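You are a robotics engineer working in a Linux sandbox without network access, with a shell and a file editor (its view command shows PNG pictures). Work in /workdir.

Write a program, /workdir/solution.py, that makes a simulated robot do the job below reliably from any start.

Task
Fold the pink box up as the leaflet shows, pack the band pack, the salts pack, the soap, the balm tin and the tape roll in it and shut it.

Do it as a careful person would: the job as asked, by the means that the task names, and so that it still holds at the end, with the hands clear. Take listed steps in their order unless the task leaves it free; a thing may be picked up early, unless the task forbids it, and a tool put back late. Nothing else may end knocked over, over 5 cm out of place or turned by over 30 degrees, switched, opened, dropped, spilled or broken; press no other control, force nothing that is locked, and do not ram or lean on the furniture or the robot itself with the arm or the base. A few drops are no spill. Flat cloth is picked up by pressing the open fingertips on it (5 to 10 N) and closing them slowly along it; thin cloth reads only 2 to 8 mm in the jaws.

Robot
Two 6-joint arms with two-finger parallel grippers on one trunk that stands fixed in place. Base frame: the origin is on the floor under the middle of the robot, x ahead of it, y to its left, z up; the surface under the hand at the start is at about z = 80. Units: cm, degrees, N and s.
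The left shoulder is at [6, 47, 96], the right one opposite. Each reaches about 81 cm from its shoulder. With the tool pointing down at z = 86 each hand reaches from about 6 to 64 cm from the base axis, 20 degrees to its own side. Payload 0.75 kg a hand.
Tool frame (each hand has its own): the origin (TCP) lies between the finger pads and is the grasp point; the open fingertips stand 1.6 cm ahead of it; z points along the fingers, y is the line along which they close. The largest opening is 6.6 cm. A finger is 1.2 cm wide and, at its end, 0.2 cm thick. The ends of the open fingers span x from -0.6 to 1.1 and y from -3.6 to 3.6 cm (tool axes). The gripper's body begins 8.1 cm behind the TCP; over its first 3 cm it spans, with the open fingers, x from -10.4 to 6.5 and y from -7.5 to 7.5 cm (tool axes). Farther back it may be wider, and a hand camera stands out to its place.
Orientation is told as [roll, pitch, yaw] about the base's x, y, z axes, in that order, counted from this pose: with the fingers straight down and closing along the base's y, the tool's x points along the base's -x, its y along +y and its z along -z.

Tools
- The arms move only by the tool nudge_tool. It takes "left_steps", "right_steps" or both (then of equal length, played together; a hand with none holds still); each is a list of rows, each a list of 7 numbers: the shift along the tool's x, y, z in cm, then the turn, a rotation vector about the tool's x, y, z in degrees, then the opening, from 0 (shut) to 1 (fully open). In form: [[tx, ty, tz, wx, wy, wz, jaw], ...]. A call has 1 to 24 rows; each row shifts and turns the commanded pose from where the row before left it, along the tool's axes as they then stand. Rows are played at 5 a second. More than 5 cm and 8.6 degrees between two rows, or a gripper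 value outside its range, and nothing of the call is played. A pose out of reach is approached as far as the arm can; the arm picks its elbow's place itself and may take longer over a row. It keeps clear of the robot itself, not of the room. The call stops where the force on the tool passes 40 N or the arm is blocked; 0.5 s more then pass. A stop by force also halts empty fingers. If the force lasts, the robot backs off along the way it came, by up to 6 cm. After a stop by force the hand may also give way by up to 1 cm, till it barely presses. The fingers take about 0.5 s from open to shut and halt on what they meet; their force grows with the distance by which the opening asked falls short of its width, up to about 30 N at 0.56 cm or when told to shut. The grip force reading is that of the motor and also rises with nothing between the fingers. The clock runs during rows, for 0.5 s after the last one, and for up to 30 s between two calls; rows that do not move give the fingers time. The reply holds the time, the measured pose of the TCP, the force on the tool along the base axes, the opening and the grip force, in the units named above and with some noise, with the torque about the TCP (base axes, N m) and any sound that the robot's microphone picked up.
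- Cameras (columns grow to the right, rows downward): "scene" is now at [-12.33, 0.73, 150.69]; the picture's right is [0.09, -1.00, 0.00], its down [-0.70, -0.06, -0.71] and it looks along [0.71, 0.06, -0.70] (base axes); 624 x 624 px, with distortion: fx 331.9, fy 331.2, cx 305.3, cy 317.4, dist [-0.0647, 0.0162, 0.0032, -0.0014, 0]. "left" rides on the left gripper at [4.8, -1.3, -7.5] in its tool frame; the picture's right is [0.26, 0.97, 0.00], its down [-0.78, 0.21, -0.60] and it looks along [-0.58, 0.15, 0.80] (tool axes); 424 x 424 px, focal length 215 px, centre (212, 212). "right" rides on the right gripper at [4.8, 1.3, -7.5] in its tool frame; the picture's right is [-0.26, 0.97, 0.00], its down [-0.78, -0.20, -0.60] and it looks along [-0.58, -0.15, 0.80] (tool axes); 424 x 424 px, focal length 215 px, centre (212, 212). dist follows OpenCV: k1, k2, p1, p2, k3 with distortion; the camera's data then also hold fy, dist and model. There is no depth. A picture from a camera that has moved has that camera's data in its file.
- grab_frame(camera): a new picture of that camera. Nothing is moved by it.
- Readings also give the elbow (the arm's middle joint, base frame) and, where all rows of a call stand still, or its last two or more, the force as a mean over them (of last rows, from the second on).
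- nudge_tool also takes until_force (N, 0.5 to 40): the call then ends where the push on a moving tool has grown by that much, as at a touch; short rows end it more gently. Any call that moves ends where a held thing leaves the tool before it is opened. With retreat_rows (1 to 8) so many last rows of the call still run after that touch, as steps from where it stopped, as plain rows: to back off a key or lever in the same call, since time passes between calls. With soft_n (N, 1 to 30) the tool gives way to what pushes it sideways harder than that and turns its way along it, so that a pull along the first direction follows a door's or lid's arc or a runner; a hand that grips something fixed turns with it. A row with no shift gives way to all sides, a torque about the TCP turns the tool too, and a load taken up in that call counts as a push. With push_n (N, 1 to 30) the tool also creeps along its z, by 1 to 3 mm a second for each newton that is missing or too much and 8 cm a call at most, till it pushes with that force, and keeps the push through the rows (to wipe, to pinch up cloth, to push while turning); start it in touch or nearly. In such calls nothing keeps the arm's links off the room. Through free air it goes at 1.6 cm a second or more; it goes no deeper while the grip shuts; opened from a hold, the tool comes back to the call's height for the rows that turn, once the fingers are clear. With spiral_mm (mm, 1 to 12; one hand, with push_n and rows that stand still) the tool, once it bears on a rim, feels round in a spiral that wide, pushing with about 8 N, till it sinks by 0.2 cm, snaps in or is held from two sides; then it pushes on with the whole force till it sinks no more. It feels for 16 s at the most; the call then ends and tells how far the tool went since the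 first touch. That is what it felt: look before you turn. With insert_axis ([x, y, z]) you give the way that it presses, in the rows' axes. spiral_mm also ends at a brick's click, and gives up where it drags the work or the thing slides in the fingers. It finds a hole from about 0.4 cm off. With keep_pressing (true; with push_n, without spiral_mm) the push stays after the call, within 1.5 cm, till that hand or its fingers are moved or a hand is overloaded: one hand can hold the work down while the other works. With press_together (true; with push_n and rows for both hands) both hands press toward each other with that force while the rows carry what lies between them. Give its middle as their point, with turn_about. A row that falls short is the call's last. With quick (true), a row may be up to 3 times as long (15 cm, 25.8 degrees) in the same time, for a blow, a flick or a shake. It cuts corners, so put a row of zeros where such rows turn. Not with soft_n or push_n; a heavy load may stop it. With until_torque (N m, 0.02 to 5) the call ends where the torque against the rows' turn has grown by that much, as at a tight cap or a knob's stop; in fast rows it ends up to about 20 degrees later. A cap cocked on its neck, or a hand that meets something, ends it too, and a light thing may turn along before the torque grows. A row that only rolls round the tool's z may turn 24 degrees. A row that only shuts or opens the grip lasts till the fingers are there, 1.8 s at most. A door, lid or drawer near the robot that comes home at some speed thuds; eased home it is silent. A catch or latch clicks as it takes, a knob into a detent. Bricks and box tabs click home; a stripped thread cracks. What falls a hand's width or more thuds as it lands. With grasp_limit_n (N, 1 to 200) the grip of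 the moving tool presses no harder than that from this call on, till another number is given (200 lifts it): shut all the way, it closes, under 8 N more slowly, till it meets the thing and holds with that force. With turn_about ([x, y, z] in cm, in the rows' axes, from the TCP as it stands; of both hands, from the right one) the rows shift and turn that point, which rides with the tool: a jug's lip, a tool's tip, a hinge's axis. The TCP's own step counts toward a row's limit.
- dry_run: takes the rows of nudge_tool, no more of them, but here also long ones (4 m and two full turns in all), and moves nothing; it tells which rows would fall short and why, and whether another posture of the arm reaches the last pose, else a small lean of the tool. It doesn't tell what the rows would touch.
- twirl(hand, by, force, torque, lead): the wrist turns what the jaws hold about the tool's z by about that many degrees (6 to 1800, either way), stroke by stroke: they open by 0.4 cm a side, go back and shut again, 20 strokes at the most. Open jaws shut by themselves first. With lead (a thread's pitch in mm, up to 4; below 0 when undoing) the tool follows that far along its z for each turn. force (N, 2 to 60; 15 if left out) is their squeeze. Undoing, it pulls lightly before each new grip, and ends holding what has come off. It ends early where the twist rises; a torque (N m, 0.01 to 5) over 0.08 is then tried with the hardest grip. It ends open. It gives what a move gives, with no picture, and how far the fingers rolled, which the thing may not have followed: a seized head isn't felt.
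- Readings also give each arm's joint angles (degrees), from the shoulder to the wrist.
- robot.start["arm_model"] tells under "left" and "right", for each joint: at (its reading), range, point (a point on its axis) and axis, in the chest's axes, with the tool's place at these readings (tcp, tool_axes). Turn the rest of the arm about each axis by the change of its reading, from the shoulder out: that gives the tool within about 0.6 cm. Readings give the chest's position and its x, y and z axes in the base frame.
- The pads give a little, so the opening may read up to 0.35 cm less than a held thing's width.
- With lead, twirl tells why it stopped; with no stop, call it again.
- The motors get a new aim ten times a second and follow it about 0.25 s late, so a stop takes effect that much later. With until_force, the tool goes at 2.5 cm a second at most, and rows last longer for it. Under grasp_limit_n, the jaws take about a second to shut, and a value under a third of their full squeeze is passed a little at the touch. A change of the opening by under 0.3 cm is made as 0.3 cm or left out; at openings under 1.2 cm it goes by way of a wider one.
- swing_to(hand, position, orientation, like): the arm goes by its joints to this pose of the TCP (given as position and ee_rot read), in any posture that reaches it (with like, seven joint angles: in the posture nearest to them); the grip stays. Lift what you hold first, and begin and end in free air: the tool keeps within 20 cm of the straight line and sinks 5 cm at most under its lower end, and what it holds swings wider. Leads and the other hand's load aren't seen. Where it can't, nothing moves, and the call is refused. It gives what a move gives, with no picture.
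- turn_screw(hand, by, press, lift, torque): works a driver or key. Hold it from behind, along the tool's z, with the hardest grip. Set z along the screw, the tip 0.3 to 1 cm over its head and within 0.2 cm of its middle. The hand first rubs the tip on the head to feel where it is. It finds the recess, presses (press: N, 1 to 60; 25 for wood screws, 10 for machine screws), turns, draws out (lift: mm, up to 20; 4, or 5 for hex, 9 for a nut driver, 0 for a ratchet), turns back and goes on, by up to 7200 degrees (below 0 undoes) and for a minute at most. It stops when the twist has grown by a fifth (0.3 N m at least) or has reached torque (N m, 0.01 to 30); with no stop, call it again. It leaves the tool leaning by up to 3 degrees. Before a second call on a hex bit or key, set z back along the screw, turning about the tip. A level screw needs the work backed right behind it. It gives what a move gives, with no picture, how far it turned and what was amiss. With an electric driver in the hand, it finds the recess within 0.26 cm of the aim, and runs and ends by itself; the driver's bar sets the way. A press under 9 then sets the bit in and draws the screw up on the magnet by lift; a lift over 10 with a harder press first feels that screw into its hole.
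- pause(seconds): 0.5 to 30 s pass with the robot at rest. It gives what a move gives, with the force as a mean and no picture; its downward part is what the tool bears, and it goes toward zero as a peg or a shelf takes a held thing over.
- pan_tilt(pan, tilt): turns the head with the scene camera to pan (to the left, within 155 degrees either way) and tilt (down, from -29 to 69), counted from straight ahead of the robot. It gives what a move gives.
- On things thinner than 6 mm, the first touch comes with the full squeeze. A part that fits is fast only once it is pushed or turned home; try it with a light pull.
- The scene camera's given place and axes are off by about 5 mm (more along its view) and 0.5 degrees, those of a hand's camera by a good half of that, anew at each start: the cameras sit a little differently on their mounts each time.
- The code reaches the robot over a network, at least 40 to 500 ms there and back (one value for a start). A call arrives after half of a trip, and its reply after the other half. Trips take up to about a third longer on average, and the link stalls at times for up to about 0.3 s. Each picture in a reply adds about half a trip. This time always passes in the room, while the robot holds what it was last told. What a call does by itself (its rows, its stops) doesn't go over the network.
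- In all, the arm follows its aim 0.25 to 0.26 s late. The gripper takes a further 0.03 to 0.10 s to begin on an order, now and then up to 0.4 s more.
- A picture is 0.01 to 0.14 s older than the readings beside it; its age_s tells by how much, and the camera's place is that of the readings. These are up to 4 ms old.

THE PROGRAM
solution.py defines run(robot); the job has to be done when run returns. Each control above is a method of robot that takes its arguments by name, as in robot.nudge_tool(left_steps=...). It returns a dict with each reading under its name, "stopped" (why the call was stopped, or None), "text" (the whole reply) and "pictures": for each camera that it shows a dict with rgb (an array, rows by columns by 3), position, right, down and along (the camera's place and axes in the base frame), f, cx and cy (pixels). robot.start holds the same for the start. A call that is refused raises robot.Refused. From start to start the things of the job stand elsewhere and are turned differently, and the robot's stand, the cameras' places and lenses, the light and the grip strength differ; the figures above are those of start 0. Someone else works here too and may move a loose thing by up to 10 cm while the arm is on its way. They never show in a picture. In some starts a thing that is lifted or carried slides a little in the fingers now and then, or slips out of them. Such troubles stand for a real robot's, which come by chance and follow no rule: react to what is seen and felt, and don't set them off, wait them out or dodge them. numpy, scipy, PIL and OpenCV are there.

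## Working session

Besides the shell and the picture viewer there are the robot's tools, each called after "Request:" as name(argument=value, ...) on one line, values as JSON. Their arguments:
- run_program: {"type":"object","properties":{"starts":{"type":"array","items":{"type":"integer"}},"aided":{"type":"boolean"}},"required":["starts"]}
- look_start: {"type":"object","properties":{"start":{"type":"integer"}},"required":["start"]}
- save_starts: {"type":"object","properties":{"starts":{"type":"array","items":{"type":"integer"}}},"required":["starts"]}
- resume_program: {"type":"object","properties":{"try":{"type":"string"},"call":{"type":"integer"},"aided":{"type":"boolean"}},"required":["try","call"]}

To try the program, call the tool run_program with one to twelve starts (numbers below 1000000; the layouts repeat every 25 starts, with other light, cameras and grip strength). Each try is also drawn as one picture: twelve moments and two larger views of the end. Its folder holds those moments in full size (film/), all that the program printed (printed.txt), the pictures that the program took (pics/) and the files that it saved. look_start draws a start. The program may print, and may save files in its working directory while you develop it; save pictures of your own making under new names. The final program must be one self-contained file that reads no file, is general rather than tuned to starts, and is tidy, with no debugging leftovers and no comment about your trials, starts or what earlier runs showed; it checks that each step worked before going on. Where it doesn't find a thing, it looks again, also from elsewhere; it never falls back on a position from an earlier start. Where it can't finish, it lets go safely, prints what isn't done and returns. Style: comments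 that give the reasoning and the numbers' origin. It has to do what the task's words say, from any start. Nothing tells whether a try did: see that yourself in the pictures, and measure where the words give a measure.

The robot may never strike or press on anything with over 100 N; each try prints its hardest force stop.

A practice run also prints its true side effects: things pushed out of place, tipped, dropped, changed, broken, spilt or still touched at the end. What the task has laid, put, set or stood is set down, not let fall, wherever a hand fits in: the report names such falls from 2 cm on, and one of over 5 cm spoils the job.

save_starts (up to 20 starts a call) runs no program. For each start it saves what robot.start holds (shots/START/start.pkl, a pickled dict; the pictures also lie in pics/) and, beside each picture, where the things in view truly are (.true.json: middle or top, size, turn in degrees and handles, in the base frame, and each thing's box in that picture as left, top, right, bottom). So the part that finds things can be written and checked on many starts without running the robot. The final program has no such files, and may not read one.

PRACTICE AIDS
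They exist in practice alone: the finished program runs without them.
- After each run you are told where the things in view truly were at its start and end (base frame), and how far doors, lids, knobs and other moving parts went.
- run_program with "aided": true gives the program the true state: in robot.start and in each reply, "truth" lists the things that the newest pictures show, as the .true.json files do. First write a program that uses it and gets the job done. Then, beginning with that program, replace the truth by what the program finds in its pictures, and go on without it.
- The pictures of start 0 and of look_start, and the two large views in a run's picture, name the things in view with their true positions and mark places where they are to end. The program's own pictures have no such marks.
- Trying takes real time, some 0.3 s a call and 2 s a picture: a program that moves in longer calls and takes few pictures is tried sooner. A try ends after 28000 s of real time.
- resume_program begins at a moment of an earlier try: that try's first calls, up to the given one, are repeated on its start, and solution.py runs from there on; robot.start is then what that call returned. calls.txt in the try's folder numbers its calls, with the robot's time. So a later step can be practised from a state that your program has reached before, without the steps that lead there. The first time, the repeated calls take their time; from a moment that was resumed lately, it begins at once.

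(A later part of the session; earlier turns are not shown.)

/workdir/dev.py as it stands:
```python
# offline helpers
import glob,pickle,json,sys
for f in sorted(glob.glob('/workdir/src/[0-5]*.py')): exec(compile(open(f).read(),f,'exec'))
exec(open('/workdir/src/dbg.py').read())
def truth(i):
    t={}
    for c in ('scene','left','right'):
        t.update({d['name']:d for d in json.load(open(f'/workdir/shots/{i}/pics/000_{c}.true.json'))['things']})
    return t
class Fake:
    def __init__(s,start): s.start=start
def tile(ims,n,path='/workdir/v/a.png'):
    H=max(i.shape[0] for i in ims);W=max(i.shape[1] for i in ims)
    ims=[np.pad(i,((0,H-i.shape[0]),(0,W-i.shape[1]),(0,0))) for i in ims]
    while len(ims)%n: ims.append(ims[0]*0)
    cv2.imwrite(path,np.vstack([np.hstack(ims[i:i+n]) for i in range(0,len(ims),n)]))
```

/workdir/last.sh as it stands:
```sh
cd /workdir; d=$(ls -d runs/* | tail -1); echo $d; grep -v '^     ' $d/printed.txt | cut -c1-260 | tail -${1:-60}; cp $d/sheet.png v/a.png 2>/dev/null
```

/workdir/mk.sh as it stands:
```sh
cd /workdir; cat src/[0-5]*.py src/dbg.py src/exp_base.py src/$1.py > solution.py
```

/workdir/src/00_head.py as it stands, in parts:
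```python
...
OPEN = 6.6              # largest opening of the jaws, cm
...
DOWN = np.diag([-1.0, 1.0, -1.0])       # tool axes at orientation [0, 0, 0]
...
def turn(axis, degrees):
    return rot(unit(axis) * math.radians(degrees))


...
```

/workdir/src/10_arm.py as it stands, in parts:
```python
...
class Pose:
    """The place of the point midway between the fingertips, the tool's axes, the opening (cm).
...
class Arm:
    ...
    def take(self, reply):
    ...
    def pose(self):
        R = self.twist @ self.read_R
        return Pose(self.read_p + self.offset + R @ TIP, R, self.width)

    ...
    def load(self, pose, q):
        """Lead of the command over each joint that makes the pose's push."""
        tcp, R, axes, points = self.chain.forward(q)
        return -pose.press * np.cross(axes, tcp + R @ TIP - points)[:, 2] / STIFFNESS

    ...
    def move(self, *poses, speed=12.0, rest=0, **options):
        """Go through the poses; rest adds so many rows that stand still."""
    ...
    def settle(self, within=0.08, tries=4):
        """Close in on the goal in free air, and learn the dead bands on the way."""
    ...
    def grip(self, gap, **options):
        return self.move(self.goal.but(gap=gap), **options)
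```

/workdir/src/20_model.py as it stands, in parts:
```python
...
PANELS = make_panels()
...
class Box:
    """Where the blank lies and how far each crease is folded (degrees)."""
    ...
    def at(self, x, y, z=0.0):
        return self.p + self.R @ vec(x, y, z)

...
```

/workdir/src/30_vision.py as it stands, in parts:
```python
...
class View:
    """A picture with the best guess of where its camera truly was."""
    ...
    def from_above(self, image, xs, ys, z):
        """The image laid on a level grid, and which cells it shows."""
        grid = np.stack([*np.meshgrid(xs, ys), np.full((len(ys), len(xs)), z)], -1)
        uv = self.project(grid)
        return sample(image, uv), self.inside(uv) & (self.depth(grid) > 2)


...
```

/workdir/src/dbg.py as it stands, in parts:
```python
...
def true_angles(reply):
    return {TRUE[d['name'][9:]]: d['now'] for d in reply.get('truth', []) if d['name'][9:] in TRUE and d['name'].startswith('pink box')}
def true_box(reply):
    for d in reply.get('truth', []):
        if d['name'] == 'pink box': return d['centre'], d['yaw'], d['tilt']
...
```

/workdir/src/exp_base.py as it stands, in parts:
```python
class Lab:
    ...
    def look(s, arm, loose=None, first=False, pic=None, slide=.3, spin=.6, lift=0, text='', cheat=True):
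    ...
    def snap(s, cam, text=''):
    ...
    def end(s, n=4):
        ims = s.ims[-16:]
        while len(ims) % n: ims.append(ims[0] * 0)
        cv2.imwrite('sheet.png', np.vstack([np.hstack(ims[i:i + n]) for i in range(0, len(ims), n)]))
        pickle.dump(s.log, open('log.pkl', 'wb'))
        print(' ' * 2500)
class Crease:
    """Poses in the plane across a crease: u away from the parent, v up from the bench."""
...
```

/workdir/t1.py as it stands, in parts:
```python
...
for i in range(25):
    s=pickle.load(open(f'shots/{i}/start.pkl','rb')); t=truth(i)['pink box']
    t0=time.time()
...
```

```bash
cd /workdir && sh last.sh 80
```

```text
runs/011_start16
look  q0.91 312 twist [-1.76  1.26  2.66] off [ 0.03 -0.17  0.03] box [50.3  24.11] -3.1 
look  q0.88 108 twist [-1.93  0.95  4.1 ] off [ 0.05 -0.16  0.17] box [49.79 23.89] -3.3 
outer in/out [-0.13  0.91  5.68  0.19] th 0.0 w5.85 gf 3.4 F [-6.4, 2.4, 20.5] Ty 0.66 [49.6, 24.3, 80.1] 
seat in/out [-1.41  0.64  4.33 -0.02] th -0.0 w5.77 gf 0.9 F [-8.1, 5.4, 4.2] Ty 0.01 [50.2, 24.4, 80.2] 
both in/out [-0.76  0.26  4.91 -0.02] th 0.0 w5.68 gf 0.0 F [-7.3, 2.3, 16.7] Ty -0.62 [50.2, 24.4, 80.1] 
pinch in/out [-0.68  0.25  4.88 -0.03] th -0.0 w5.57 gf 8.5 F [7.0, -4.7, 26.4] Ty 0.5 [50.2, 24.4, 80.1] 
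t 14 in/out [-0.62  0.19  4.62  1.51] th 19.4 w5.40 gf 8.4 F [-9.2, 7.2, 17.9] Ty -0.79 [50.2, 24.4, 80.1] 
t 32 in/out [-0.57  0.19  2.9   2.24] th 7.7 w4.03 gf 0.1 F [-6.7, 5.4, 14.6] Ty -0.4 [50.3, 24.3, 80.1] 
open in/out [-0.9   0.22  4.63  3.59] th 7.7 w6.47 gf 0.1 F [11.7, -5.2, -0.9] Ty -0.02 [50.6, 24.2, 80.1] 
back in/out [-0.35  0.25  5.45  0.25] th 7.7 w5.80 gf 0.0 F [-6.9, 2.7, 16.8] Ty -0.71 [50.3, 24.3, 80.1] 
pinch in/out [-0.24  0.22  4.86  0.18] th 7.1 w5.10 gf 9.1 F [8.7, -4.5, 22.5] Ty -0.38 [50.2, 24.3, 80.1] 
t 22 in/out [-0.19  0.18  4.43  2.03] th 30.9 w4.98 gf 9.3 F [-13.9, 8.8, 20.4] Ty -0.65 [50.2, 24.3, 80.1] 
t 45 in/out [-0.35  0.23  2.99  3.41] th 50.1 w4.62 gf 9.0 F [-18.1, 8.2, 24.4] Ty -0.37 [50.6, 24.2, 80.1] 
open in/out [-0.54  0.23  3.74  4.38] th 20.7 w5.96 gf 0.0 F [6.0, -5.3, 0.4] Ty -0.33 [50.9, 24.2, 80.1] 
back in/out [-0.02  0.23  5.33  0.23] th 19.7 w5.35 gf 0.0 F [-8.4, 3.3, 17.3] Ty -0.66 [50.3, 24.3, 80.1] 
pinch in/out [0.14 0.21 4.79 0.21] th 19.7 w4.65 gf 3.2 F [2.9, 0.9, 15.2] Ty -0.24 [50.1, 24.3, 80.1] 
t 22 in/out [0.23 0.2  4.26 1.81] th 41.8 w4.34 gf 8.8 F [-11.6, 8.1, 21.5] Ty -0.59 [50.1, 24.3, 80.1] 
t 45 in/out [-0.02  0.23  3.05  3.18] th 64.4 w4.26 gf 9.0 F [-17.4, 9.6, 24.6] Ty -0.32 [50.3, 24.2, 80.1] 
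open in/out [-0.2   0.25  3.8   4.08] th 29.7 w5.54 gf 0.2 F [12.6, -6.9, -1.2] Ty 0.14 [50.5, 24.2, 80.1] 
back in/out [0.41 0.26 5.31 0.28] th 26.1 w4.90 gf 0.0 F [-7.3, 5.4, 18.9] Ty -0.59 [49.9, 24.3, 80.2] 
pinch in/out [0.46 0.26 4.66 0.22] th 23.6 w4.20 gf 8.8 F [9.3, -2.7, 20.9] Ty -0.28 [49.9, 24.3, 80.2] 
t 22 in/out [0.41 0.2  4.27 1.78] th 46.6 w4.17 gf 9.1 F [-12.8, 8.6, 20.9] Ty -0.5 [49.9, 24.2, 80.1] 
t 45 in/out [0.18 0.21 3.14 3.03] th 68.9 w4.09 gf 9.5 F [-17.6, 10.1, 25.0] Ty -0.33 [50.1, 24.2, 80.1] 
open in/out [0.17 0.24 3.8  3.74] th 32.4 w5.04 gf 0.2 F [12.5, -6.0, 0.5] Ty 0.12 [50.1, 24.2, 80.1] 
back in/out [0.74 0.24 5.19 0.26] th 31.6 w4.45 gf 0.2 F [-7.9, 5.6, 18.5] Ty -0.6 [49.4, 24.2, 80.1] 
over 10 in/out [0.82 0.21 4.7  0.92] th 41.4 w3.95 gf 8.9 F [-10.4, 6.4, 11.4] Ty -0.38 [49.4, 24.2, 80.1] 
over 20 in/out [0.72 0.25 4.3  1.56] th 52.4 w3.81 gf 8.9 F [-9.1, 6.7, 11.1] Ty -0.41 [49.6, 24.1, 80.1] 
over 30 in/out [0.63 0.27 3.89 2.13] th 62.8 w3.75 gf 9.3 F [-11.3, 7.4, 12.5] Ty -0.39 [49.6, 24.1, 80.1] 
over 40 in/out [0.58 0.34 3.36 2.65] th 73.8 w3.61 gf 8.7 F [-9.8, 4.7, 13.5] Ty -0.26 [49.7, 24.1, 80.1] 
up in/out [-0.45  7.14  6.02  8.31] th 63.7 w6.58 gf 0.0 F [8.9, -5.3, -1.1] Ty 0.2 [48.2, 24.3, 80.2] 
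snap  ([48.2, 24.3, 80.2], -2.0, 0) side-=64
look  q0.88 196 twist [-2.5  -0.4   4.03] off [ 0.11 -0.16  0.07] box [48.2  23.95] -3.2 side-=64
outer in/out [-0.16  0.65  4.76  0.06] th 0.0 w4.96 gf 0.3 F [-0.3, 1.5, 13.2] Ty 0.54 [48.2, 24.3, 80.2] 
seat in/out [-0.47  0.37  4.75 -0.04] th 0.0 w5.24 gf 8.5 F [-26.4, 4.8, 21.5] Ty 0.53 [48.2, 24.3, 80.2] 
both in/out [-0.92  0.27  4.05  0.02] th 0.0 w4.98 gf 0.9 F [-4.8, 4.5, 17.5] Ty -0.82 [48.2, 24.3, 80.2] 
pinch in/out [-0.82  0.26  3.51  0.01] th 0.0 w4.34 gf 8.7 F [9.6, -0.3, 24.5] Ty -0.32 [48.1, 24.3, 80.2] 
t 14 in/out [-0.82  0.33  3.31  1.34] th 18.7 w4.26 gf 8.6 F [-8.2, 6.7, 20.4] Ty -0.75 [48.1, 24.3, 80.2] 
t 32 in/out [-0.85  0.39  2.71  2.52] th 37.0 w4.14 gf 8.7 F [-14.9, 7.0, 25.7] Ty -0.5 [48.1, 24.3, 80.2] 
open in/out [-0.83  0.54  3.25  3.06] th 12.9 w4.79 gf 0.0 F [-5.5, -0.4, -0.8] Ty 0.01 [48.3, 24.3, 80.2] stopped in row 1 (left hand): the force on the tool passed its limit at 50 N (the readings are from after the stop); the commanded pose is now the measur
back in/out [-1.03  0.28  3.62  0.21] th 12.9 w4.65 gf 0.1 F [-6.6, 2.2, 19.3] Ty -0.74 [48.3, 24.3, 80.2] 
pinch in/out [-0.98  0.29  3.22  0.26] th 13.4 w4.20 gf 8.9 F [-5.8, 2.9, 23.0] Ty -0.55 [48.3, 24.3, 80.2] 
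t 22 in/out [-1.    0.35  2.77  1.86] th 37.3 w4.06 gf 8.9 F [-18.2, 6.8, 27.8] Ty -0.57 [48.3, 24.3, 80.2] 
t 45 in/out [-1.25  0.44  1.57  3.12] th 60.8 w3.89 gf 8.9 F [-21.6, 6.4, 33.1] Ty -0.26 [48.5, 24.3, 80.2] 
open in/out [-1.4   0.47  2.19  3.93] th 28.0 w4.98 gf 0.1 F [-2.7, -0.3, 8.2] Ty -0.23 [48.8, 24.3, 80.2] stopped in row 1 (left hand): the force on the tool passed its limit at 47 N (the readings are from after the stop); the commanded pose is now the measur
back in/out [-1.22  0.29  3.29  0.21] th 28.0 w4.51 gf 0.0 F [-6.0, 2.7, 19.1] Ty -0.75 [48.8, 24.4, 80.2] 
pinch in/out [-1.18  0.29  2.49  0.22] th 28.1 w3.67 gf 6.6 F [-4.0, -2.8, 17.9] Ty -0.69 [48.7, 24.4, 80.2] 
t 22 in/out [-1.23  0.34  2.    1.63] th 52.8 w3.47 gf 8.4 F [-17.6, 6.8, 28.9] Ty -0.45 [48.8, 24.4, 80.2] 
t 45 in/out [-1.35  0.47  1.01  2.7 ] th 76.6 w3.25 gf 8.6 F [-20.9, 7.1, 31.5] Ty -0.13 [48.8, 24.4, 80.2] 
open in/out [-1.22  0.57  1.53  3.28] th 35.9 w3.86 gf 0.1 F [0.3, 0.0, -2.9] Ty 0.11 [48.8, 24.4, 80.2] stopped in row 1 (left hand): the force on the tool passed its limit at 50 N (the readings are from after the stop); the commanded pose is now the measured
back in/out [-1.26  0.29  2.66  0.22] th 35.9 w3.92 gf 0.1 F [-8.0, 3.0, 19.0] Ty -0.64 [48.9, 24.5, 80.2] 
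pinch in/out [-1.17  0.3   1.93  0.25] th 40.6 w3.11 gf 6.5 F [-2.6, 3.6, 15.9] Ty -0.48 [48.9, 24.5, 80.2] 
t 22 in/out [-1.22  0.38  0.3   0.94] th 85.2 w1.62 gf 3.6 F [-4.9, 5.6, 16.7] Ty -0.47 [48.9, 24.5, 80.2] 
t 45 in/out [-1.    0.4  -0.71  0.66] th 123.3 w0.39 gf 12.7 F [-11.3, 5.6, 16.2] Ty -0.94 [48.7, 24.4, 80.2] 
open in/out [-1.66  0.49  1.2   3.13] th 65.0 w3.89 gf 0.1 F [7.4, 1.3, 3.9] Ty 0.18 [49.2, 24.2, 80.2] 
back in/out [-1.24  0.29  2.09  0.24] th 64.9 w3.33 gf 0.2 F [-8.8, 2.6, 19.3] Ty -0.56 [49.0, 24.4, 80.2] 
over 10 in/out [-0.95  0.34  0.57  0.56] th 74.7 w1.54 gf 2.6 F [-2.5, 3.6, 9.1] Ty -0.42 [48.8, 24.4, 80.1] 
over 20 in/out [-0.22  0.37  0.01  0.45] th 105.9 w0.25 gf 9.2 F [-5.0, 2.4, 5.1] Ty -0.35 [48.2, 24.3, 80.2] 
over 30 in/out [-0.26  0.39 -0.02  0.53] th 113.3 w0.28 gf 10.0 F [-9.0, 3.0, 6.8] Ty -0.35 [48.2, 24.3, 80.2] 
over 40 in/out [-0.56  0.41 -0.32  0.61] th 120.8 w0.31 gf 11.1 F [-10.0, 3.0, 6.1] Ty -0.69 [48.3, 24.1, 80.2] 
up in/out [-2.3   6.88  4.19  7.93] th 70.1 w6.58 gf 0.0 F [7.8, -0.9, -3.4] Ty -0.26 [48.5, 24.3, 80.2] 
snap  ([48.5, 24.3, 80.2], -3.0, 0) wing-=70 side-=63
```

```bash
cd /workdir && head -8 runs/011_start16/calls.txt | cut -c1-200; tail -2 runs/011_start16/calls.txt | cut -c1-200; ls runs/011_start16
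cat > src/x3.py <<'E'
def run(robot):
    import os
    print(os.getcwd(), list(robot.start.keys()), os.path.exists('/workdir/shots/16/start.pkl'))
    st = pickle.load(open('/workdir/shots/16/start.pkl', 'rb'))
    print(robot.start.get('text', '')[:900])
    for k in ('arm_model', 'chest position'): robot.start.setdefault(k, st[k])
    L = Lab(robot); a = L.left
    log = pickle.load(open('/workdir/runs/011_start16/log.pkl', 'rb'))[-1]
    a.twist, a.offset, a.mount = log[3:6]; a.goal = a.pose()
    L.box = Box(48.5, 24, -3)
    def tips(c):
        p = a.pose(); out = []
        sg = np.sign(p.R[:, 1] @ c.o)
        for s in (-1, 1):
            q = p.tip + s * sg * p.gap / 2 * p.R[:, 1] - c.c
            out += [q @ c.o, q @ c.n]
        return np.array(out)
    def rep(c, name, text):
        th = true_angles(a.reply).get(name, np.nan)
        print(text, 'in/out', tips(c), 'th %.1f' % th, 'w%.2f' % a.width, 'gf', a.reply['left_finger_force'], 'F', a.reply['left_force'], (true_box(a.reply) or [0])[0], (a.reply['stopped'] or '')[:70])
    try:
        name = 'side-'
        a.move(Crease(L.box, name, Y).pose(-3.5, 9, 0, OPEN, finger=-1), speed=15); a.settle(); L.look(a, slide=1.5)
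        c = Crease(L.box, name, Y); U = -3.8
        a.move(c.pose(U, 5.5, 0, OPEN, finger=-1), c.pose(U, 1, 3, OPEN, finger=-1)); rep(c, name, 'in')
        a.move(c.pose(U, .3, 5, OPEN, 12, finger=-1), speed=3); rep(c, name, 'down')
        for g, t in ((5.5, 5), (4.5, 5), (4, 10), (4, 20), (4, 30), (4, 40), (3.4, 40), (2.8, 40), (2.2, 40), (1.6, 40)):
            a.move(c.pose(U, .3 + .2 * math.sin(math.radians(t)), t, g, 12, finger=-1), speed=3, rest=2); rep(c, name, 'g%.1f t%d' % (g, t))
        a.move(c.pose(U, .45, 40, 5, 0, finger=-1), speed=2); a.move(c.pose(U, .4, 10, 6.2, 0, finger=-1), speed=5); rep(c, name, 'free')
        for k in range(2):
            a.move(c.pose(U, .4, 10, 4, 12, finger=-1), c.pose(U, .43, 40, 3.4, 12, finger=-1), speed=4); rep(c, name, 'again')
            for j in range(1 + k):
                a.take(robot.pause(seconds=30)); rep(c, name, 'held')
            a.move(c.pose(U, .45, 40, 5, 0, finger=-1), speed=2); a.move(c.pose(U, .4, 10, 6.2, 0, finger=-1), speed=5); rep(c, name, 'free')
        a.take(robot.pause(seconds=30)); rep(c, name, 'free 30')
        L.snap('left'); L.snap('scene')
    finally:
        L.end()
E
sh mk.sh x3
```

```text
1 2.8 s nudge_tool
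2 6.7 s nudge_tool
3 7.5 s nudge_tool
4 8.3 s nudge_tool
5 9.2 s nudge_tool
6 10.0 s nudge_tool
7 10.2 s grab_frame
8 11.4 s nudge_tool
86 129.5 s nudge_tool
87 129.6 s grab_frame
calls.txt
film
film.png
log.pkl
pics
printed.txt
sheet.png
solution.py
```

Request:
resume_program(try="runs/011_start16", call=87, aided=true)

```text
start 16: the program ran to its end; ended at 292 s after 32 calls; force stops 3, the hardest at 50 N; side effects: none; picture: runs/012_start16/film.png
truly, at the start (base frame, cm): pink box middle [49.6, 24.3, 80.1], turned -3.0 degrees; band pack middle [48.5, -4.4, 81.5], turned -87.0 degrees; pink box inside top [49.6, 24.5, 80.3], turned -3.0 degrees; salts pack middle [41.1, -4.2, 81.6], turned -94.0 degrees; soap middle [33.8, -4.3, 81.3], turned -88.0 degrees; balm tin middle [45.0, -14.2, 81.3], turned -90.0 degrees; tape roll middle [36.5, -14.2, 81.6], turned -90.0 degrees; dark goods tray middle [41.0, -9.0, 80.5], turned -90.0 degrees; add key middle [58.1, -10.5, 85.9], slid to -0.0 (shut 0.0, open 0.2); start key middle [58.1, -14.5, 85.9], slid to -0.0 (shut 0.0, open 0.2); pink box left front ear middle [35.4, 14.3, 80.1], turned to -0.0 degrees (shut 90.0, open 0.0); pink box left side middle [36.0, 25.0, 80.1], turned to 0.0 degrees (shut 90.0, open 0.0); clear key middle [58.1, -18.5, 85.9], slid to -0.0 (shut 0.0, open 0.2); hold timer middle [57.5, -14.5, 82.9], turned -90.0 degrees; pink box left back ear middle [36.6, 35.6, 80.1], turned to 0.0 degrees (shut 90.0, open 0.0); strap ring middle [54.7, -24.5, 80.2], turned 0.0 degrees
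truly, at the end (base frame, cm): pink box middle [52.5, 23.3, 80.2], turned -2.0 degrees; band pack middle [48.5, -4.4, 81.5], turned -87.0 degrees; salts pack middle [41.1, -4.2, 81.6], turned -94.0 degrees; soap middle [33.8, -4.3, 81.3], turned -88.0 degrees; balm tin middle [45.0, -14.2, 81.3], turned -90.0 degrees; tape roll middle [36.5, -14.2, 81.6], turned -90.0 degrees; pink box left side middle [40.7, 23.7, 82.5], turned to 73.5 degrees (shut 90.0, open 0.0); pink box left back ear middle [41.0, 34.3, 82.5], turned to -1.2 degrees (shut 90.0, open 0.0); pink box left front ear middle [40.2, 13.0, 82.5], turned to -1.2 degrees (shut 90.0, open 0.0); pink box back wall middle [52.9, 33.9, 80.2], turned to -0.0 degrees (shut 90.0, open 0.0); pink box front wall middle [52.1, 12.6, 80.2], turned to 0.1 degrees (shut 90.0, open 0.0); middle bench drawer middle [50.0, 25.0, 66.8], slid to 0.0 (shut 0.0, open 36.0); pink box left lid wing middle [41.9, 44.7, 81.9], turned to 70.0 degrees (shut 90.0, open 0.0); pink box wall top middle [52.0, 9.9, 80.2], turned to -0.0 degrees (shut 90.0, open 0.0); pink box inner wall middle [51.9, 7.1, 80.2], turned to -0.0 degrees (shut 90.0, open 0.0); pink box lid middle [53.3, 44.0, 80.1], turned to 0.0 degrees (shut 90.0, open 0.0)
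truly, parts that move: add key slides from 0 (shut) to 2 (open) mm: -0 at the start, -0 to -0 on the way, -0 at the end; start key slides from 0 (shut) to 2 (open) mm: -0 at the start, -0 to -0 on the way, -0 at the end; pink box left front ear turns from 90 (shut) to 0 (open) degrees: -0 at the start, -1.2 to -0 on the way, -1.2 at the end; pink box left side turns from 90 (shut) to 0 (open) degrees: 0 at the start, 0 to 134.3 on the way, 73.5 at the end; clear key slides from 0 (shut) to 2 (open) mm: -0 at the start, -0 to -0 on the way, -0 at the end; pink box left back ear turns from 90 (shut) to 0 (open) degrees: 0 at the start, -1.2 to 0 on the way, -1.2 at the end; pink box front wall turns from 90 (shut) to 0 (open) degrees: -0 at the start, -0 to 0.2 on the way, 0.1 at the end; pink box wall top turns from 90 (shut) to 0 (open) degrees: -0 at the start, -0 to -0 on the way, -0 at the end
```

```bash
cd /workdir && sh last.sh 80
```

```text
runs/012_start16
/workdir/runs/012_start16 ['stopped', 'text', 'time_s', 'left_position', 'left_ee_rot', 'left_force', 'left_ft_torque', 'left_grip_width', 'left_finger_force', 'left_joint angles', 'left_elbow', 'right_position', 'right_ee_rot', 'right_force', 'right_ft_torque
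taken
look  q0.76 98 twist [-2.06  0.78  4.67] off [ 0.04 -0.17  0.09] box [48.81 24.19] -3.1 side-=63 wing-=70
in in/out [-3.58  0.91  2.99  1.28] th 63.2 w6.58 gf 0.1 F [-6.3, 3.6, 2.3] [48.5, 24.3, 80.2] 
down in/out [-3.59  0.35  2.91  0.93] th 63.2 w6.52 gf 0.0 F [-8.0, 4.4, 14.3] [48.5, 24.3, 80.1] 
g5.5 t5 in/out [-3.3   0.33  2.07  0.86] th 70.5 w5.40 gf 0.1 F [-10.3, 7.0, 19.0] [48.4, 24.3, 80.1] 
g4.5 t5 in/out [-3.37  0.32  0.99  0.72] th 80.0 w4.37 gf 0.0 F [-13.4, 4.6, 17.8] [48.6, 24.3, 80.1] 
g4.0 t10 in/out [-3.49  0.31  0.33  1.03] th 90.4 w3.89 gf 0.0 F [-11.3, 6.3, 15.9] [48.8, 24.3, 80.1] 
g4.0 t20 in/out [-3.54  0.3   0.06  1.63] th 99.5 w3.84 gf 0.0 F [-10.5, 6.5, 17.6] [48.8, 24.3, 80.1] 
g4.0 t30 in/out [-3.66  0.31 -0.36  2.2 ] th 106.6 w3.81 gf 0.1 F [-13.9, 7.5, 17.3] [48.9, 24.2, 80.1] 
g4.0 t40 in/out [-3.75  0.3  -0.84  2.7 ] th 113.1 w3.78 gf 0.1 F [-15.5, 7.8, 17.6] [49.1, 24.2, 80.1] 
g3.4 t40 in/out [-3.63  0.32 -1.18  2.35] th 118.1 w3.19 gf 0.0 F [-15.9, 6.7, 18.8] [49.1, 24.2, 80.1] 
g2.8 t40 in/out [-3.72  0.31 -1.75  1.97] th 125.9 w2.58 gf 0.1 F [-12.8, 6.6, 20.0] [49.3, 24.1, 80.1] 
g2.2 t40 in/out [-3.65  0.34 -2.04  1.68] th 132.3 w2.10 gf 0.0 F [-17.5, 7.0, 19.6] [49.5, 24.1, 80.1] 
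g1.6 t40 in/out [-3.63  0.33 -2.47  1.3 ] th 134.3 w1.51 gf 0.2 F [-16.7, 6.7, 18.9] [50.2, 24.1, 80.1] 
free in/out [-3.79  0.96  2.29  1.96] th 74.1 w6.16 gf 0.1 F [8.6, -5.1, -3.5] [51.4, 24.0, 80.2] 
again in/out [-3.75  0.33 -1.24  2.41] th 86.0 w3.25 gf 0.1 F [-14.9, 8.0, 18.2] [52.2, 23.8, 80.1] 
held in/out [-3.83  0.31 -1.31  2.41] th 85.5 w3.28 gf 0.1 F [-10.2, 5.3, 17.4] [52.3, 23.7, 80.1] 
free in/out [-3.85  1.03  2.37  2.01] th 72.8 w6.30 gf 0.1 F [10.0, -5.1, -3.3] [52.5, 23.7, 80.2] 
again in/out [-3.68  0.31 -1.14  2.41] th 83.9 w3.30 gf 0.1 F [-14.9, 6.8, 18.0] [52.2, 23.4, 80.1] 
held in/out [-3.78  0.34 -1.2   2.48] th 83.1 w3.36 gf 0.1 F [-10.7, 4.9, 16.7] [52.3, 23.3, 80.1] 
held in/out [-3.8   0.34 -1.22  2.48] th 82.9 w3.36 gf 0.1 F [-9.6, 4.2, 17.3] [52.3, 23.3, 80.1] 
free in/out [-3.89  1.04  2.34  2.01] th 73.5 w6.30 gf 0.0 F [10.2, -5.8, -2.6] [52.5, 23.3, 80.2] 
free 30 in/out [-3.88  1.04  2.35  2.01] th 73.5 w6.30 gf 0.0 F [9.7, -5.7, -2.9] [52.5, 23.3, 80.2] 
snap  ([52.5, 23.3, 80.2], -2.0, 0) side-=74 wing-=70
snap  ([52.5, 23.3, 80.2], -2.0, 0) side-=74 wing-=70
```

View /workdir/v/a.png

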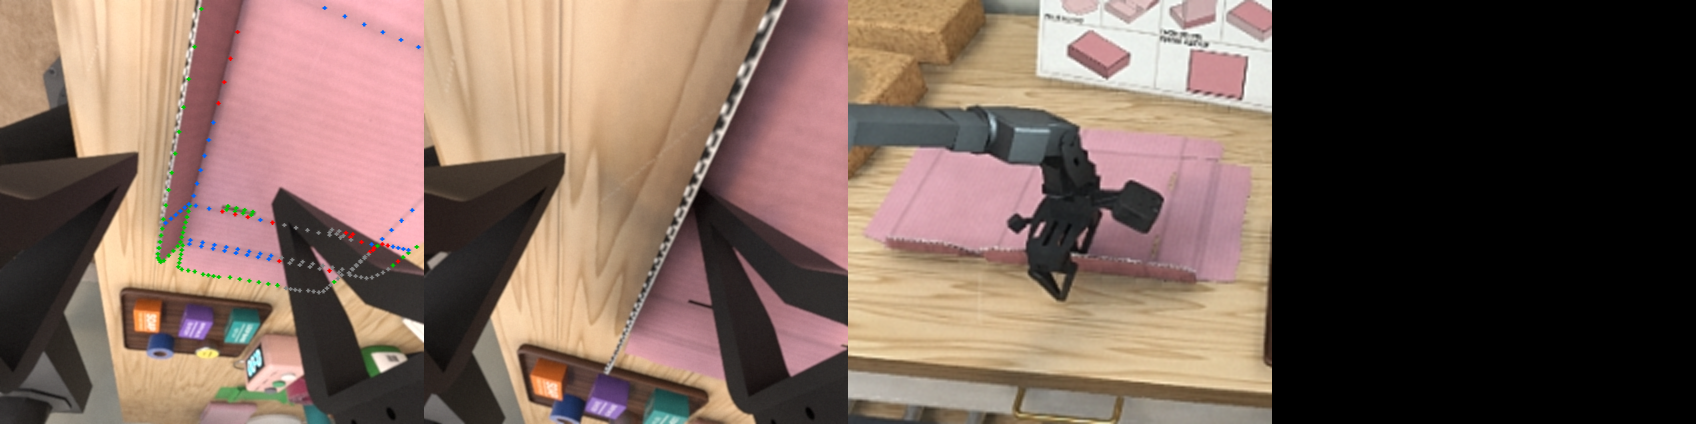

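```bash
cd /workdir && python3 - <<'E'
s=open('src/x3.py').read()
i=s.index("    try:")
s=s[:i].replace("    print(os.getcwd(), list(robot.start.keys()), os.path.exists('/workdir/shots/16/start.pkl'))\n","").replace("    print(robot.start.get('text', '')[:900])\n","")+'''    try:
        name = 'wing-'
        for rnd in range(3):
            a.move(Crease(L.box, name, Y).pose(-3.5, 8, 0, OPEN, finger=-1), speed=15); a.settle(); L.look(a, slide=1.5)
            c = Crease(L.box, name, Y); U = -4.3
            a.move(c.pose(U, 4.5, 0, OPEN, finger=-1), c.pose(U, 1, 3, OPEN, finger=-1))
            a.move(c.pose(U, .3, 5, OPEN, 16, finger=-1), speed=3); rep(c, name, 'down')
            for g, t in ((5, 10), (4.2, 30), (3.5, 35), (2.9, 35), (2.3, 35), (1.7, 35), (1.1, 35)):
                a.move(c.pose(U, .3 + .2 * math.sin(math.radians(t)), t, g, 16, finger=-1), speed=3, rest=2); rep(c, name, 'g%.1f t%d' % (g, t))
            L.snap('left')
            if rnd == 1:
                a.take(robot.pause(seconds=20)); rep(c, name, 'held')
            a.move(c.pose(U, .42, 35, 3, 4, finger=-1), c.pose(U, .4, 20, 5, 4, finger=-1), c.pose(U, .4, 5, OPEN, 4, finger=-1), speed=3); rep(c, name, 'free')
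            a.move(c.pose(U, 8, 0, OPEN, 0, finger=-1)); rep(c, name, 'up')
    finally:
        L.end()
'''
open('src/x3.py','w').write(s)
E
sh mk.sh x3
```

```text
(no output)
```

Request:
resume_program(try="runs/011_start16", call=87, aided=true)

```text
start 16: the program ran to its end; ended at 215 s after 51 calls; force stops 0; side effects: none; picture: runs/013_start16/film.png
truly, at the start (base frame, cm): pink box middle [49.6, 24.3, 80.1], turned -3.0 degrees; band pack middle [48.5, -4.4, 81.5], turned -87.0 degrees; pink box inside top [49.6, 24.5, 80.3], turned -3.0 degrees; salts pack middle [41.1, -4.2, 81.6], turned -94.0 degrees; soap middle [33.8, -4.3, 81.3], turned -88.0 degrees; balm tin middle [45.0, -14.2, 81.3], turned -90.0 degrees; tape roll middle [36.5, -14.2, 81.6], turned -90.0 degrees; dark goods tray middle [41.0, -9.0, 80.5], turned -90.0 degrees; add key middle [58.1, -10.5, 85.9], slid to -0.0 (shut 0.0, open 0.2); start key middle [58.1, -14.5, 85.9], slid to -0.0 (shut 0.0, open 0.2); pink box left front ear middle [35.4, 14.3, 80.1], turned to -0.0 degrees (shut 90.0, open 0.0); pink box left side middle [36.0, 25.0, 80.1], turned to 0.0 degrees (shut 90.0, open 0.0); clear key middle [58.1, -18.5, 85.9], slid to -0.0 (shut 0.0, open 0.2); hold timer middle [57.5, -14.5, 82.9], turned -90.0 degrees; pink box left back ear middle [36.6, 35.6, 80.1], turned to 0.0 degrees (shut 90.0, open 0.0); strap ring middle [54.7, -24.5, 80.2], turned 0.0 degrees
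truly, at the end (base frame, cm): pink box middle [50.7, 23.9, 80.2], turned -4.0 degrees; band pack middle [48.5, -4.4, 81.5], turned -87.0 degrees; pink box inside top [50.7, 24.1, 80.3], turned -4.0 degrees; salts pack middle [41.1, -4.2, 81.6], turned -94.0 degrees; soap middle [33.8, -4.3, 81.3], turned -88.0 degrees; balm tin middle [45.0, -14.2, 81.3], turned -90.0 degrees; tape roll middle [36.5, -14.2, 81.6], turned -90.0 degrees; pink box left lid wing middle [41.7, 45.6, 82.0], turned to 102.7 degrees (shut 90.0, open 0.0); pink box left back ear middle [39.1, 35.2, 82.3], turned to 0.0 degrees (shut 90.0, open 0.0); pink box lid middle [52.0, 44.6, 80.1], turned to 0.0 degrees (shut 90.0, open 0.0); pink box back wall middle [51.4, 34.5, 80.2], turned to -0.0 degrees (shut 90.0, open 0.0); pink box lid flap middle [52.6, 54.3, 80.2], turned to 0.1 degrees (shut 90.0, open 0.0); pink box left side middle [38.5, 24.7, 82.4], turned to 63.1 degrees (shut 90.0, open 0.0); pink box right lid wing middle [64.6, 44.2, 80.2], turned to 0.2 degrees (shut 90.0, open 0.0); pink box right back ear middle [64.9, 33.6, 80.2], turned to 0.0 degrees (shut 90.0, open 0.0); middle bench drawer middle [50.0, 25.0, 66.8], slid to 0.0 (shut 0.0, open 36.0)
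truly, parts that move: add key slides from 0 (shut) to 2 (open) mm: -0 at the start, -0 to -0 on the way, -0 at the end; start key slides from 0 (shut) to 2 (open) mm: -0 at the start, -0 to -0 on the way, -0 at the end; pink box left front ear turns from 90 (shut) to 0 (open) degrees: -0 at the start, -0 to -0 on the way, 0 at the end; pink box left side turns from 90 (shut) to 0 (open) degrees: 0 at the start, 0 to 63.2 on the way, 63.1 at the end; clear key slides from 0 (shut) to 2 (open) mm: -0 at the start, -0 to -0 on the way, -0 at the end; pink box left back ear turns from 90 (shut) to 0 (open) degrees: 0 at the start, 0 to 0 on the way, 0 at the end; pink box left lid wing turns from 90 (shut) to 0 (open) degrees: 70.1 at the start, 70.1 to 170.7 on the way, 102.7 at the end; pink box lid turns from 90 (shut) to 0 (open) degrees: 0 at the start, 0 to 0.1 on the way, 0 at the end
```

```bash
cd /workdir && sh last.sh 80
```

```text
runs/013_start16
look  q0.87 218 twist [-2.44 -0.47  4.63] off [ 0.04 -0.17  0.1 ] box [48.77 24.23] -3.1 side-=63 wing-=70
down in/out [-4.2   0.4   2.28  0.92] th 70.1 w6.50 gf 0.0 F [-9.1, 2.7, 17.7] [48.5, 24.3, 80.2] 
g5.0 t10 in/out [-3.82  0.42  0.92  1.28] th 86.3 w4.82 gf 0.0 F [-16.5, 2.6, 22.5] [48.4, 24.4, 80.2] 
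g4.2 t30 in/out [-4.2   0.47 -0.57  2.52] th 108.9 w4.17 gf 0.0 F [-19.1, 3.3, 26.0] [48.7, 24.3, 80.2] 
g3.5 t35 in/out [-4.2   0.49 -1.5   2.31] th 126.8 w3.25 gf 0.1 F [-19.4, 3.0, 26.3] [48.7, 24.3, 80.2] 
g2.9 t35 in/out [-4.41  0.49 -2.15  2.01] th 138.8 w2.72 gf 0.0 F [-12.4, 3.2, 25.4] [48.9, 24.3, 80.2] 
g2.3 t35 in/out [-4.37  0.48 -2.6   1.66] th 150.6 w2.13 gf 0.0 F [-18.0, 3.9, 25.5] [48.9, 24.3, 80.2] 
g1.7 t35 in/out [-4.36  0.5  -3.11  1.34] th 161.1 w1.51 gf 0.1 F [-17.4, 3.4, 26.1] [48.9, 24.3, 80.2] 
g1.1 t35 in/out [-4.34  0.48 -3.59  0.98] th 169.6 w0.90 gf 0.1 F [-17.5, 2.6, 25.7] [48.9, 24.3, 80.2] 
snap  ([48.9, 24.3, 80.2], -3.0, 0) wing-=170 side-=63
free in/out [-4.23  0.78  2.3   1.27] th 93.3 w6.55 gf 0.1 F [9.0, -1.5, -2.6] [49.5, 24.2, 80.2] 
up in/out [-4.35  8.77  2.19  8.67] th 93.3 w6.55 gf 0.1 F [0.8, 1.4, -4.9] [49.5, 24.2, 80.2] 
look  q0.87 201 twist [-2.35 -0.53  4.79] off [ 0.   -0.16  0.12] box [49.68 24.06] -3.2 side-=63 wing-=93
down in/out [-4.2   0.41  2.25  0.9 ] th 93.2 w6.47 gf 0.1 F [-9.6, -1.1, 18.0] [49.5, 24.2, 80.2] 
g5.0 t10 in/out [-3.81  0.43  0.87  1.26] th 93.1 w4.76 gf 0.2 F [-17.6, 0.2, 22.7] [49.2, 24.2, 80.2] 
g4.2 t30 in/out [-4.24  0.49 -0.62  2.5 ] th 111.5 w4.14 gf 0.1 F [-18.9, 4.5, 24.7] [49.6, 24.2, 80.2] 
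g3.5 t35 in/out [-4.26  0.51 -1.55  2.31] th 129.7 w3.25 gf 0.1 F [-19.1, 2.3, 25.5] [49.6, 24.2, 80.2] 
g2.9 t35 in/out [-4.24  0.52 -2.04  2.02] th 142.1 w2.66 gf 0.0 F [-18.2, 3.2, 27.1] [49.6, 24.1, 80.2] 
g2.3 t35 in/out [-4.21  0.52 -2.56  1.63] th 154.5 w1.99 gf 0.0 F [-18.2, 3.7, 25.9] [49.6, 24.1, 80.2] 
g1.7 t35 in/out [-4.23  0.5  -3.02  1.32] th 163.0 w1.46 gf 0.1 F [-17.8, 3.0, 26.9] [49.6, 24.1, 80.2] 
g1.1 t35 in/out [-4.23  0.51 -3.48  1.02] th 170.2 w0.90 gf 0.1 F [-18.1, 3.4, 26.6] [49.6, 24.1, 80.2] 
snap  ([49.6, 24.1, 80.2], -3.0, 0) wing-=170 side-=63
held in/out [-4.25  0.51 -3.5   1.02] th 170.2 w0.90 gf 0.0 F [-17.0, 3.4, 25.7] [49.6, 24.1, 80.2] 
free in/out [-4.21  0.85  2.32  1.34] th 102.6 w6.55 gf 0.0 F [8.7, -2.1, -4.4] [50.2, 24.0, 80.2] 
up in/out [-4.34  8.81  2.21  8.67] th 102.6 w6.55 gf 0.0 F [1.0, -0.1, -5.6] [50.2, 24.0, 80.2] 
look  q0.87 201 twist [-2.38 -0.5   4.82] off [-0.03 -0.16  0.12] box [50.37 23.93] -3.2 side-=63 wing-=103
down in/out [-4.33  0.4   2.15  0.9 ] th 102.5 w6.50 gf 0.1 F [-8.5, 0.3, 16.0] [50.2, 24.0, 80.2] 
g5.0 t10 in/out [-3.98  0.43  0.74  1.26] th 102.4 w4.79 gf 0.1 F [-15.3, 2.4, 20.6] [49.9, 24.1, 80.2] 
g4.2 t30 in/out [-4.36  0.49 -0.74  2.5 ] th 114.0 w4.14 gf 0.0 F [-18.3, 2.3, 23.9] [50.2, 24.0, 80.2] 
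g3.5 t35 in/out [-4.35  0.5  -1.69  2.3 ] th 132.4 w3.22 gf 0.1 F [-19.1, 2.0, 24.5] [50.2, 24.0, 80.2] 
g2.9 t35 in/out [-4.36  0.51 -2.15  2.  ] th 144.1 w2.66 gf 0.0 F [-19.7, 2.5, 24.2] [50.2, 24.0, 80.2] 
g2.3 t35 in/out [-4.33  0.52 -2.69  1.64] th 155.7 w1.99 gf 0.1 F [-13.9, 3.4, 23.6] [50.2, 24.0, 80.2] 
g1.7 t35 in/out [-4.33  0.51 -3.14  1.31] th 164.0 w1.43 gf 0.1 F [-18.4, 2.7, 24.7] [50.2, 24.0, 80.2] 
g1.1 t35 in/out [-4.33  0.53 -3.61  1.01] th 170.7 w0.87 gf 0.1 F [-17.2, 3.0, 23.7] [50.2, 24.0, 80.2] 
snap  ([50.2, 24.0, 80.2], -3.0, 0) wing-=171 side-=63
free in/out [-4.24  0.8   2.32  1.29] th 102.7 w6.58 gf 0.1 F [9.1, -2.1, -3.4] [50.7, 23.9, 80.2] 
up in/out [-4.55  8.99  2.03  8.83] th 102.7 w6.58 gf 0.0 F [-1.1, -1.4, -6.4] [50.7, 23.9, 80.2] 
```

```bash
cd /workdir
cat > lay.py <<'E'
exec(open('dev.py').read())
names={}
for i in range(25):
    for k,v in truth(i).items():
        if not k.startswith('pink box'): names.setdefault(k,[]).append(i)
print({k:len(v) for k,v in names.items()})
ims=[]
for i in range(25):
    st=pickle.load(open(f'shots/{i}/start.pkl','rb')); v=View(st['pictures']['scene'])
    k=2.6; xs,ys=np.arange(95,10,-1/k),np.arange(95,-45,-1/k)
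    im,seen=v.from_above(v.rgb,xs,ys,80); im=np.ascontiguousarray((im*seen[...,None]).transpose(1,0,2)[...,::-1])
    b=truth(i)['pink box']; B=Box(44,max(26,b['centre'][1]),0)
    for P in PANELS.values():
        c=np.array([B.at(*q)[:2] for q in P.outline]); cv2.polylines(im,[np.c_[(95-c[:,1])*k,(95-c[:,0])*k].astype(np.int32)],True,(0,255,0),1)
    cv2.putText(im,str(i),(3,14),0,.5,(0,255,255),2); ims.append(im)
tile(ims,5)
E
python3 lay.py
cat > src/x4.py <<'E'
def run(robot):
    L = Lab(robot); a = L.left
    L.right.move(Pose([30, -35, 108], DOWN, OPEN), speed=25)
    out = []
    for yaw in (0, 90):
        R = turn(Y, -45) @ turn(Z, -yaw) @ DOWN
        R = turn(Z, -20) @ turn(Y, 30) @ turn(Z, -yaw) @ DOWN
        a.move(Pose([6, 5, 118], R, 5), speed=15); a.settle()
        pic = robot.grab_frame(camera='scene')['pictures']['scene']
        out.append((pic, a.pose().tip, a.pose().R, a.width))
    for g in (6.6, 3, 0):
        a.grip(g); out.append((robot.grab_frame(camera='left')['pictures']['left'], a.pose().tip, a.pose().R, a.width))
    pickle.dump(out, open('fingers.pkl', 'wb'))
E
sh mk.sh x4
```

```text
{'band pack': 25, 'salts pack': 25, 'soap': 25, 'balm tin': 25, 'tape roll': 25, 'dark goods tray': 24, 'add key': 17, 'start key': 18, 'clear key': 13, 'hold timer': 11, 'strap ring': 7}
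```

View /workdir/v/a.png

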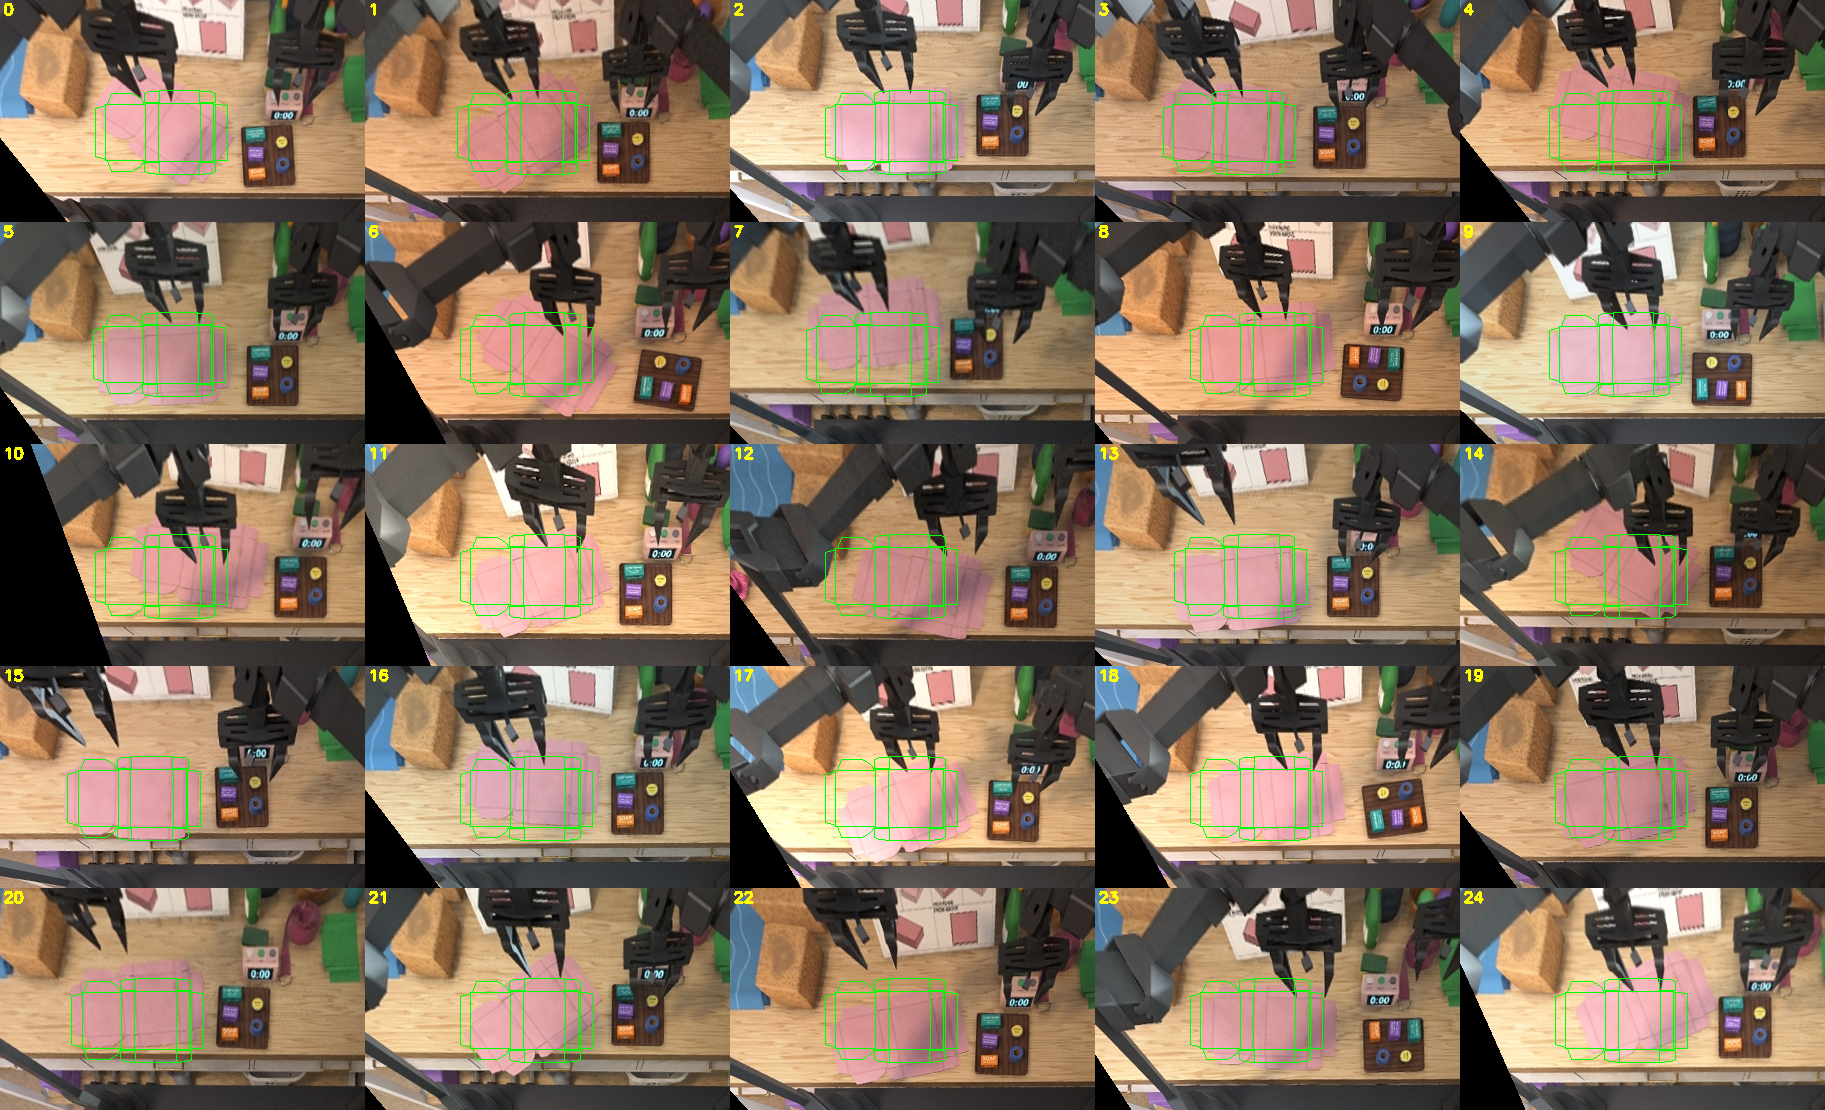

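```bash
cd /workdir && cat > src/x4.py <<'E'
def run(robot):
    L = Lab(robot); a = L.left
    L.right.move(Pose([30, -35, 108], DOWN, OPEN), speed=25)
    out = []
    for yaw in (0, 90):
        R = turn(Z, -20) @ turn(X, -35) @ turn(Y, -20) @ turn(Z, -yaw) @ DOWN
        a.move(Pose([16, 2, 118], R, 5), speed=15); a.settle()
        pic = robot.grab_frame(camera='scene')['pictures']['scene']
        out.append((pic, a.pose().tip, a.pose().R, a.width))
    for g in (6.6, 3, 0):
        a.grip(g); out.append((robot.grab_frame(camera='left')['pictures']['left'], a.pose().tip, a.pose().R, a.width))
    pickle.dump(out, open('fingers.pkl', 'wb'))
E
sh mk.sh x4
```

```text
(no output)
```

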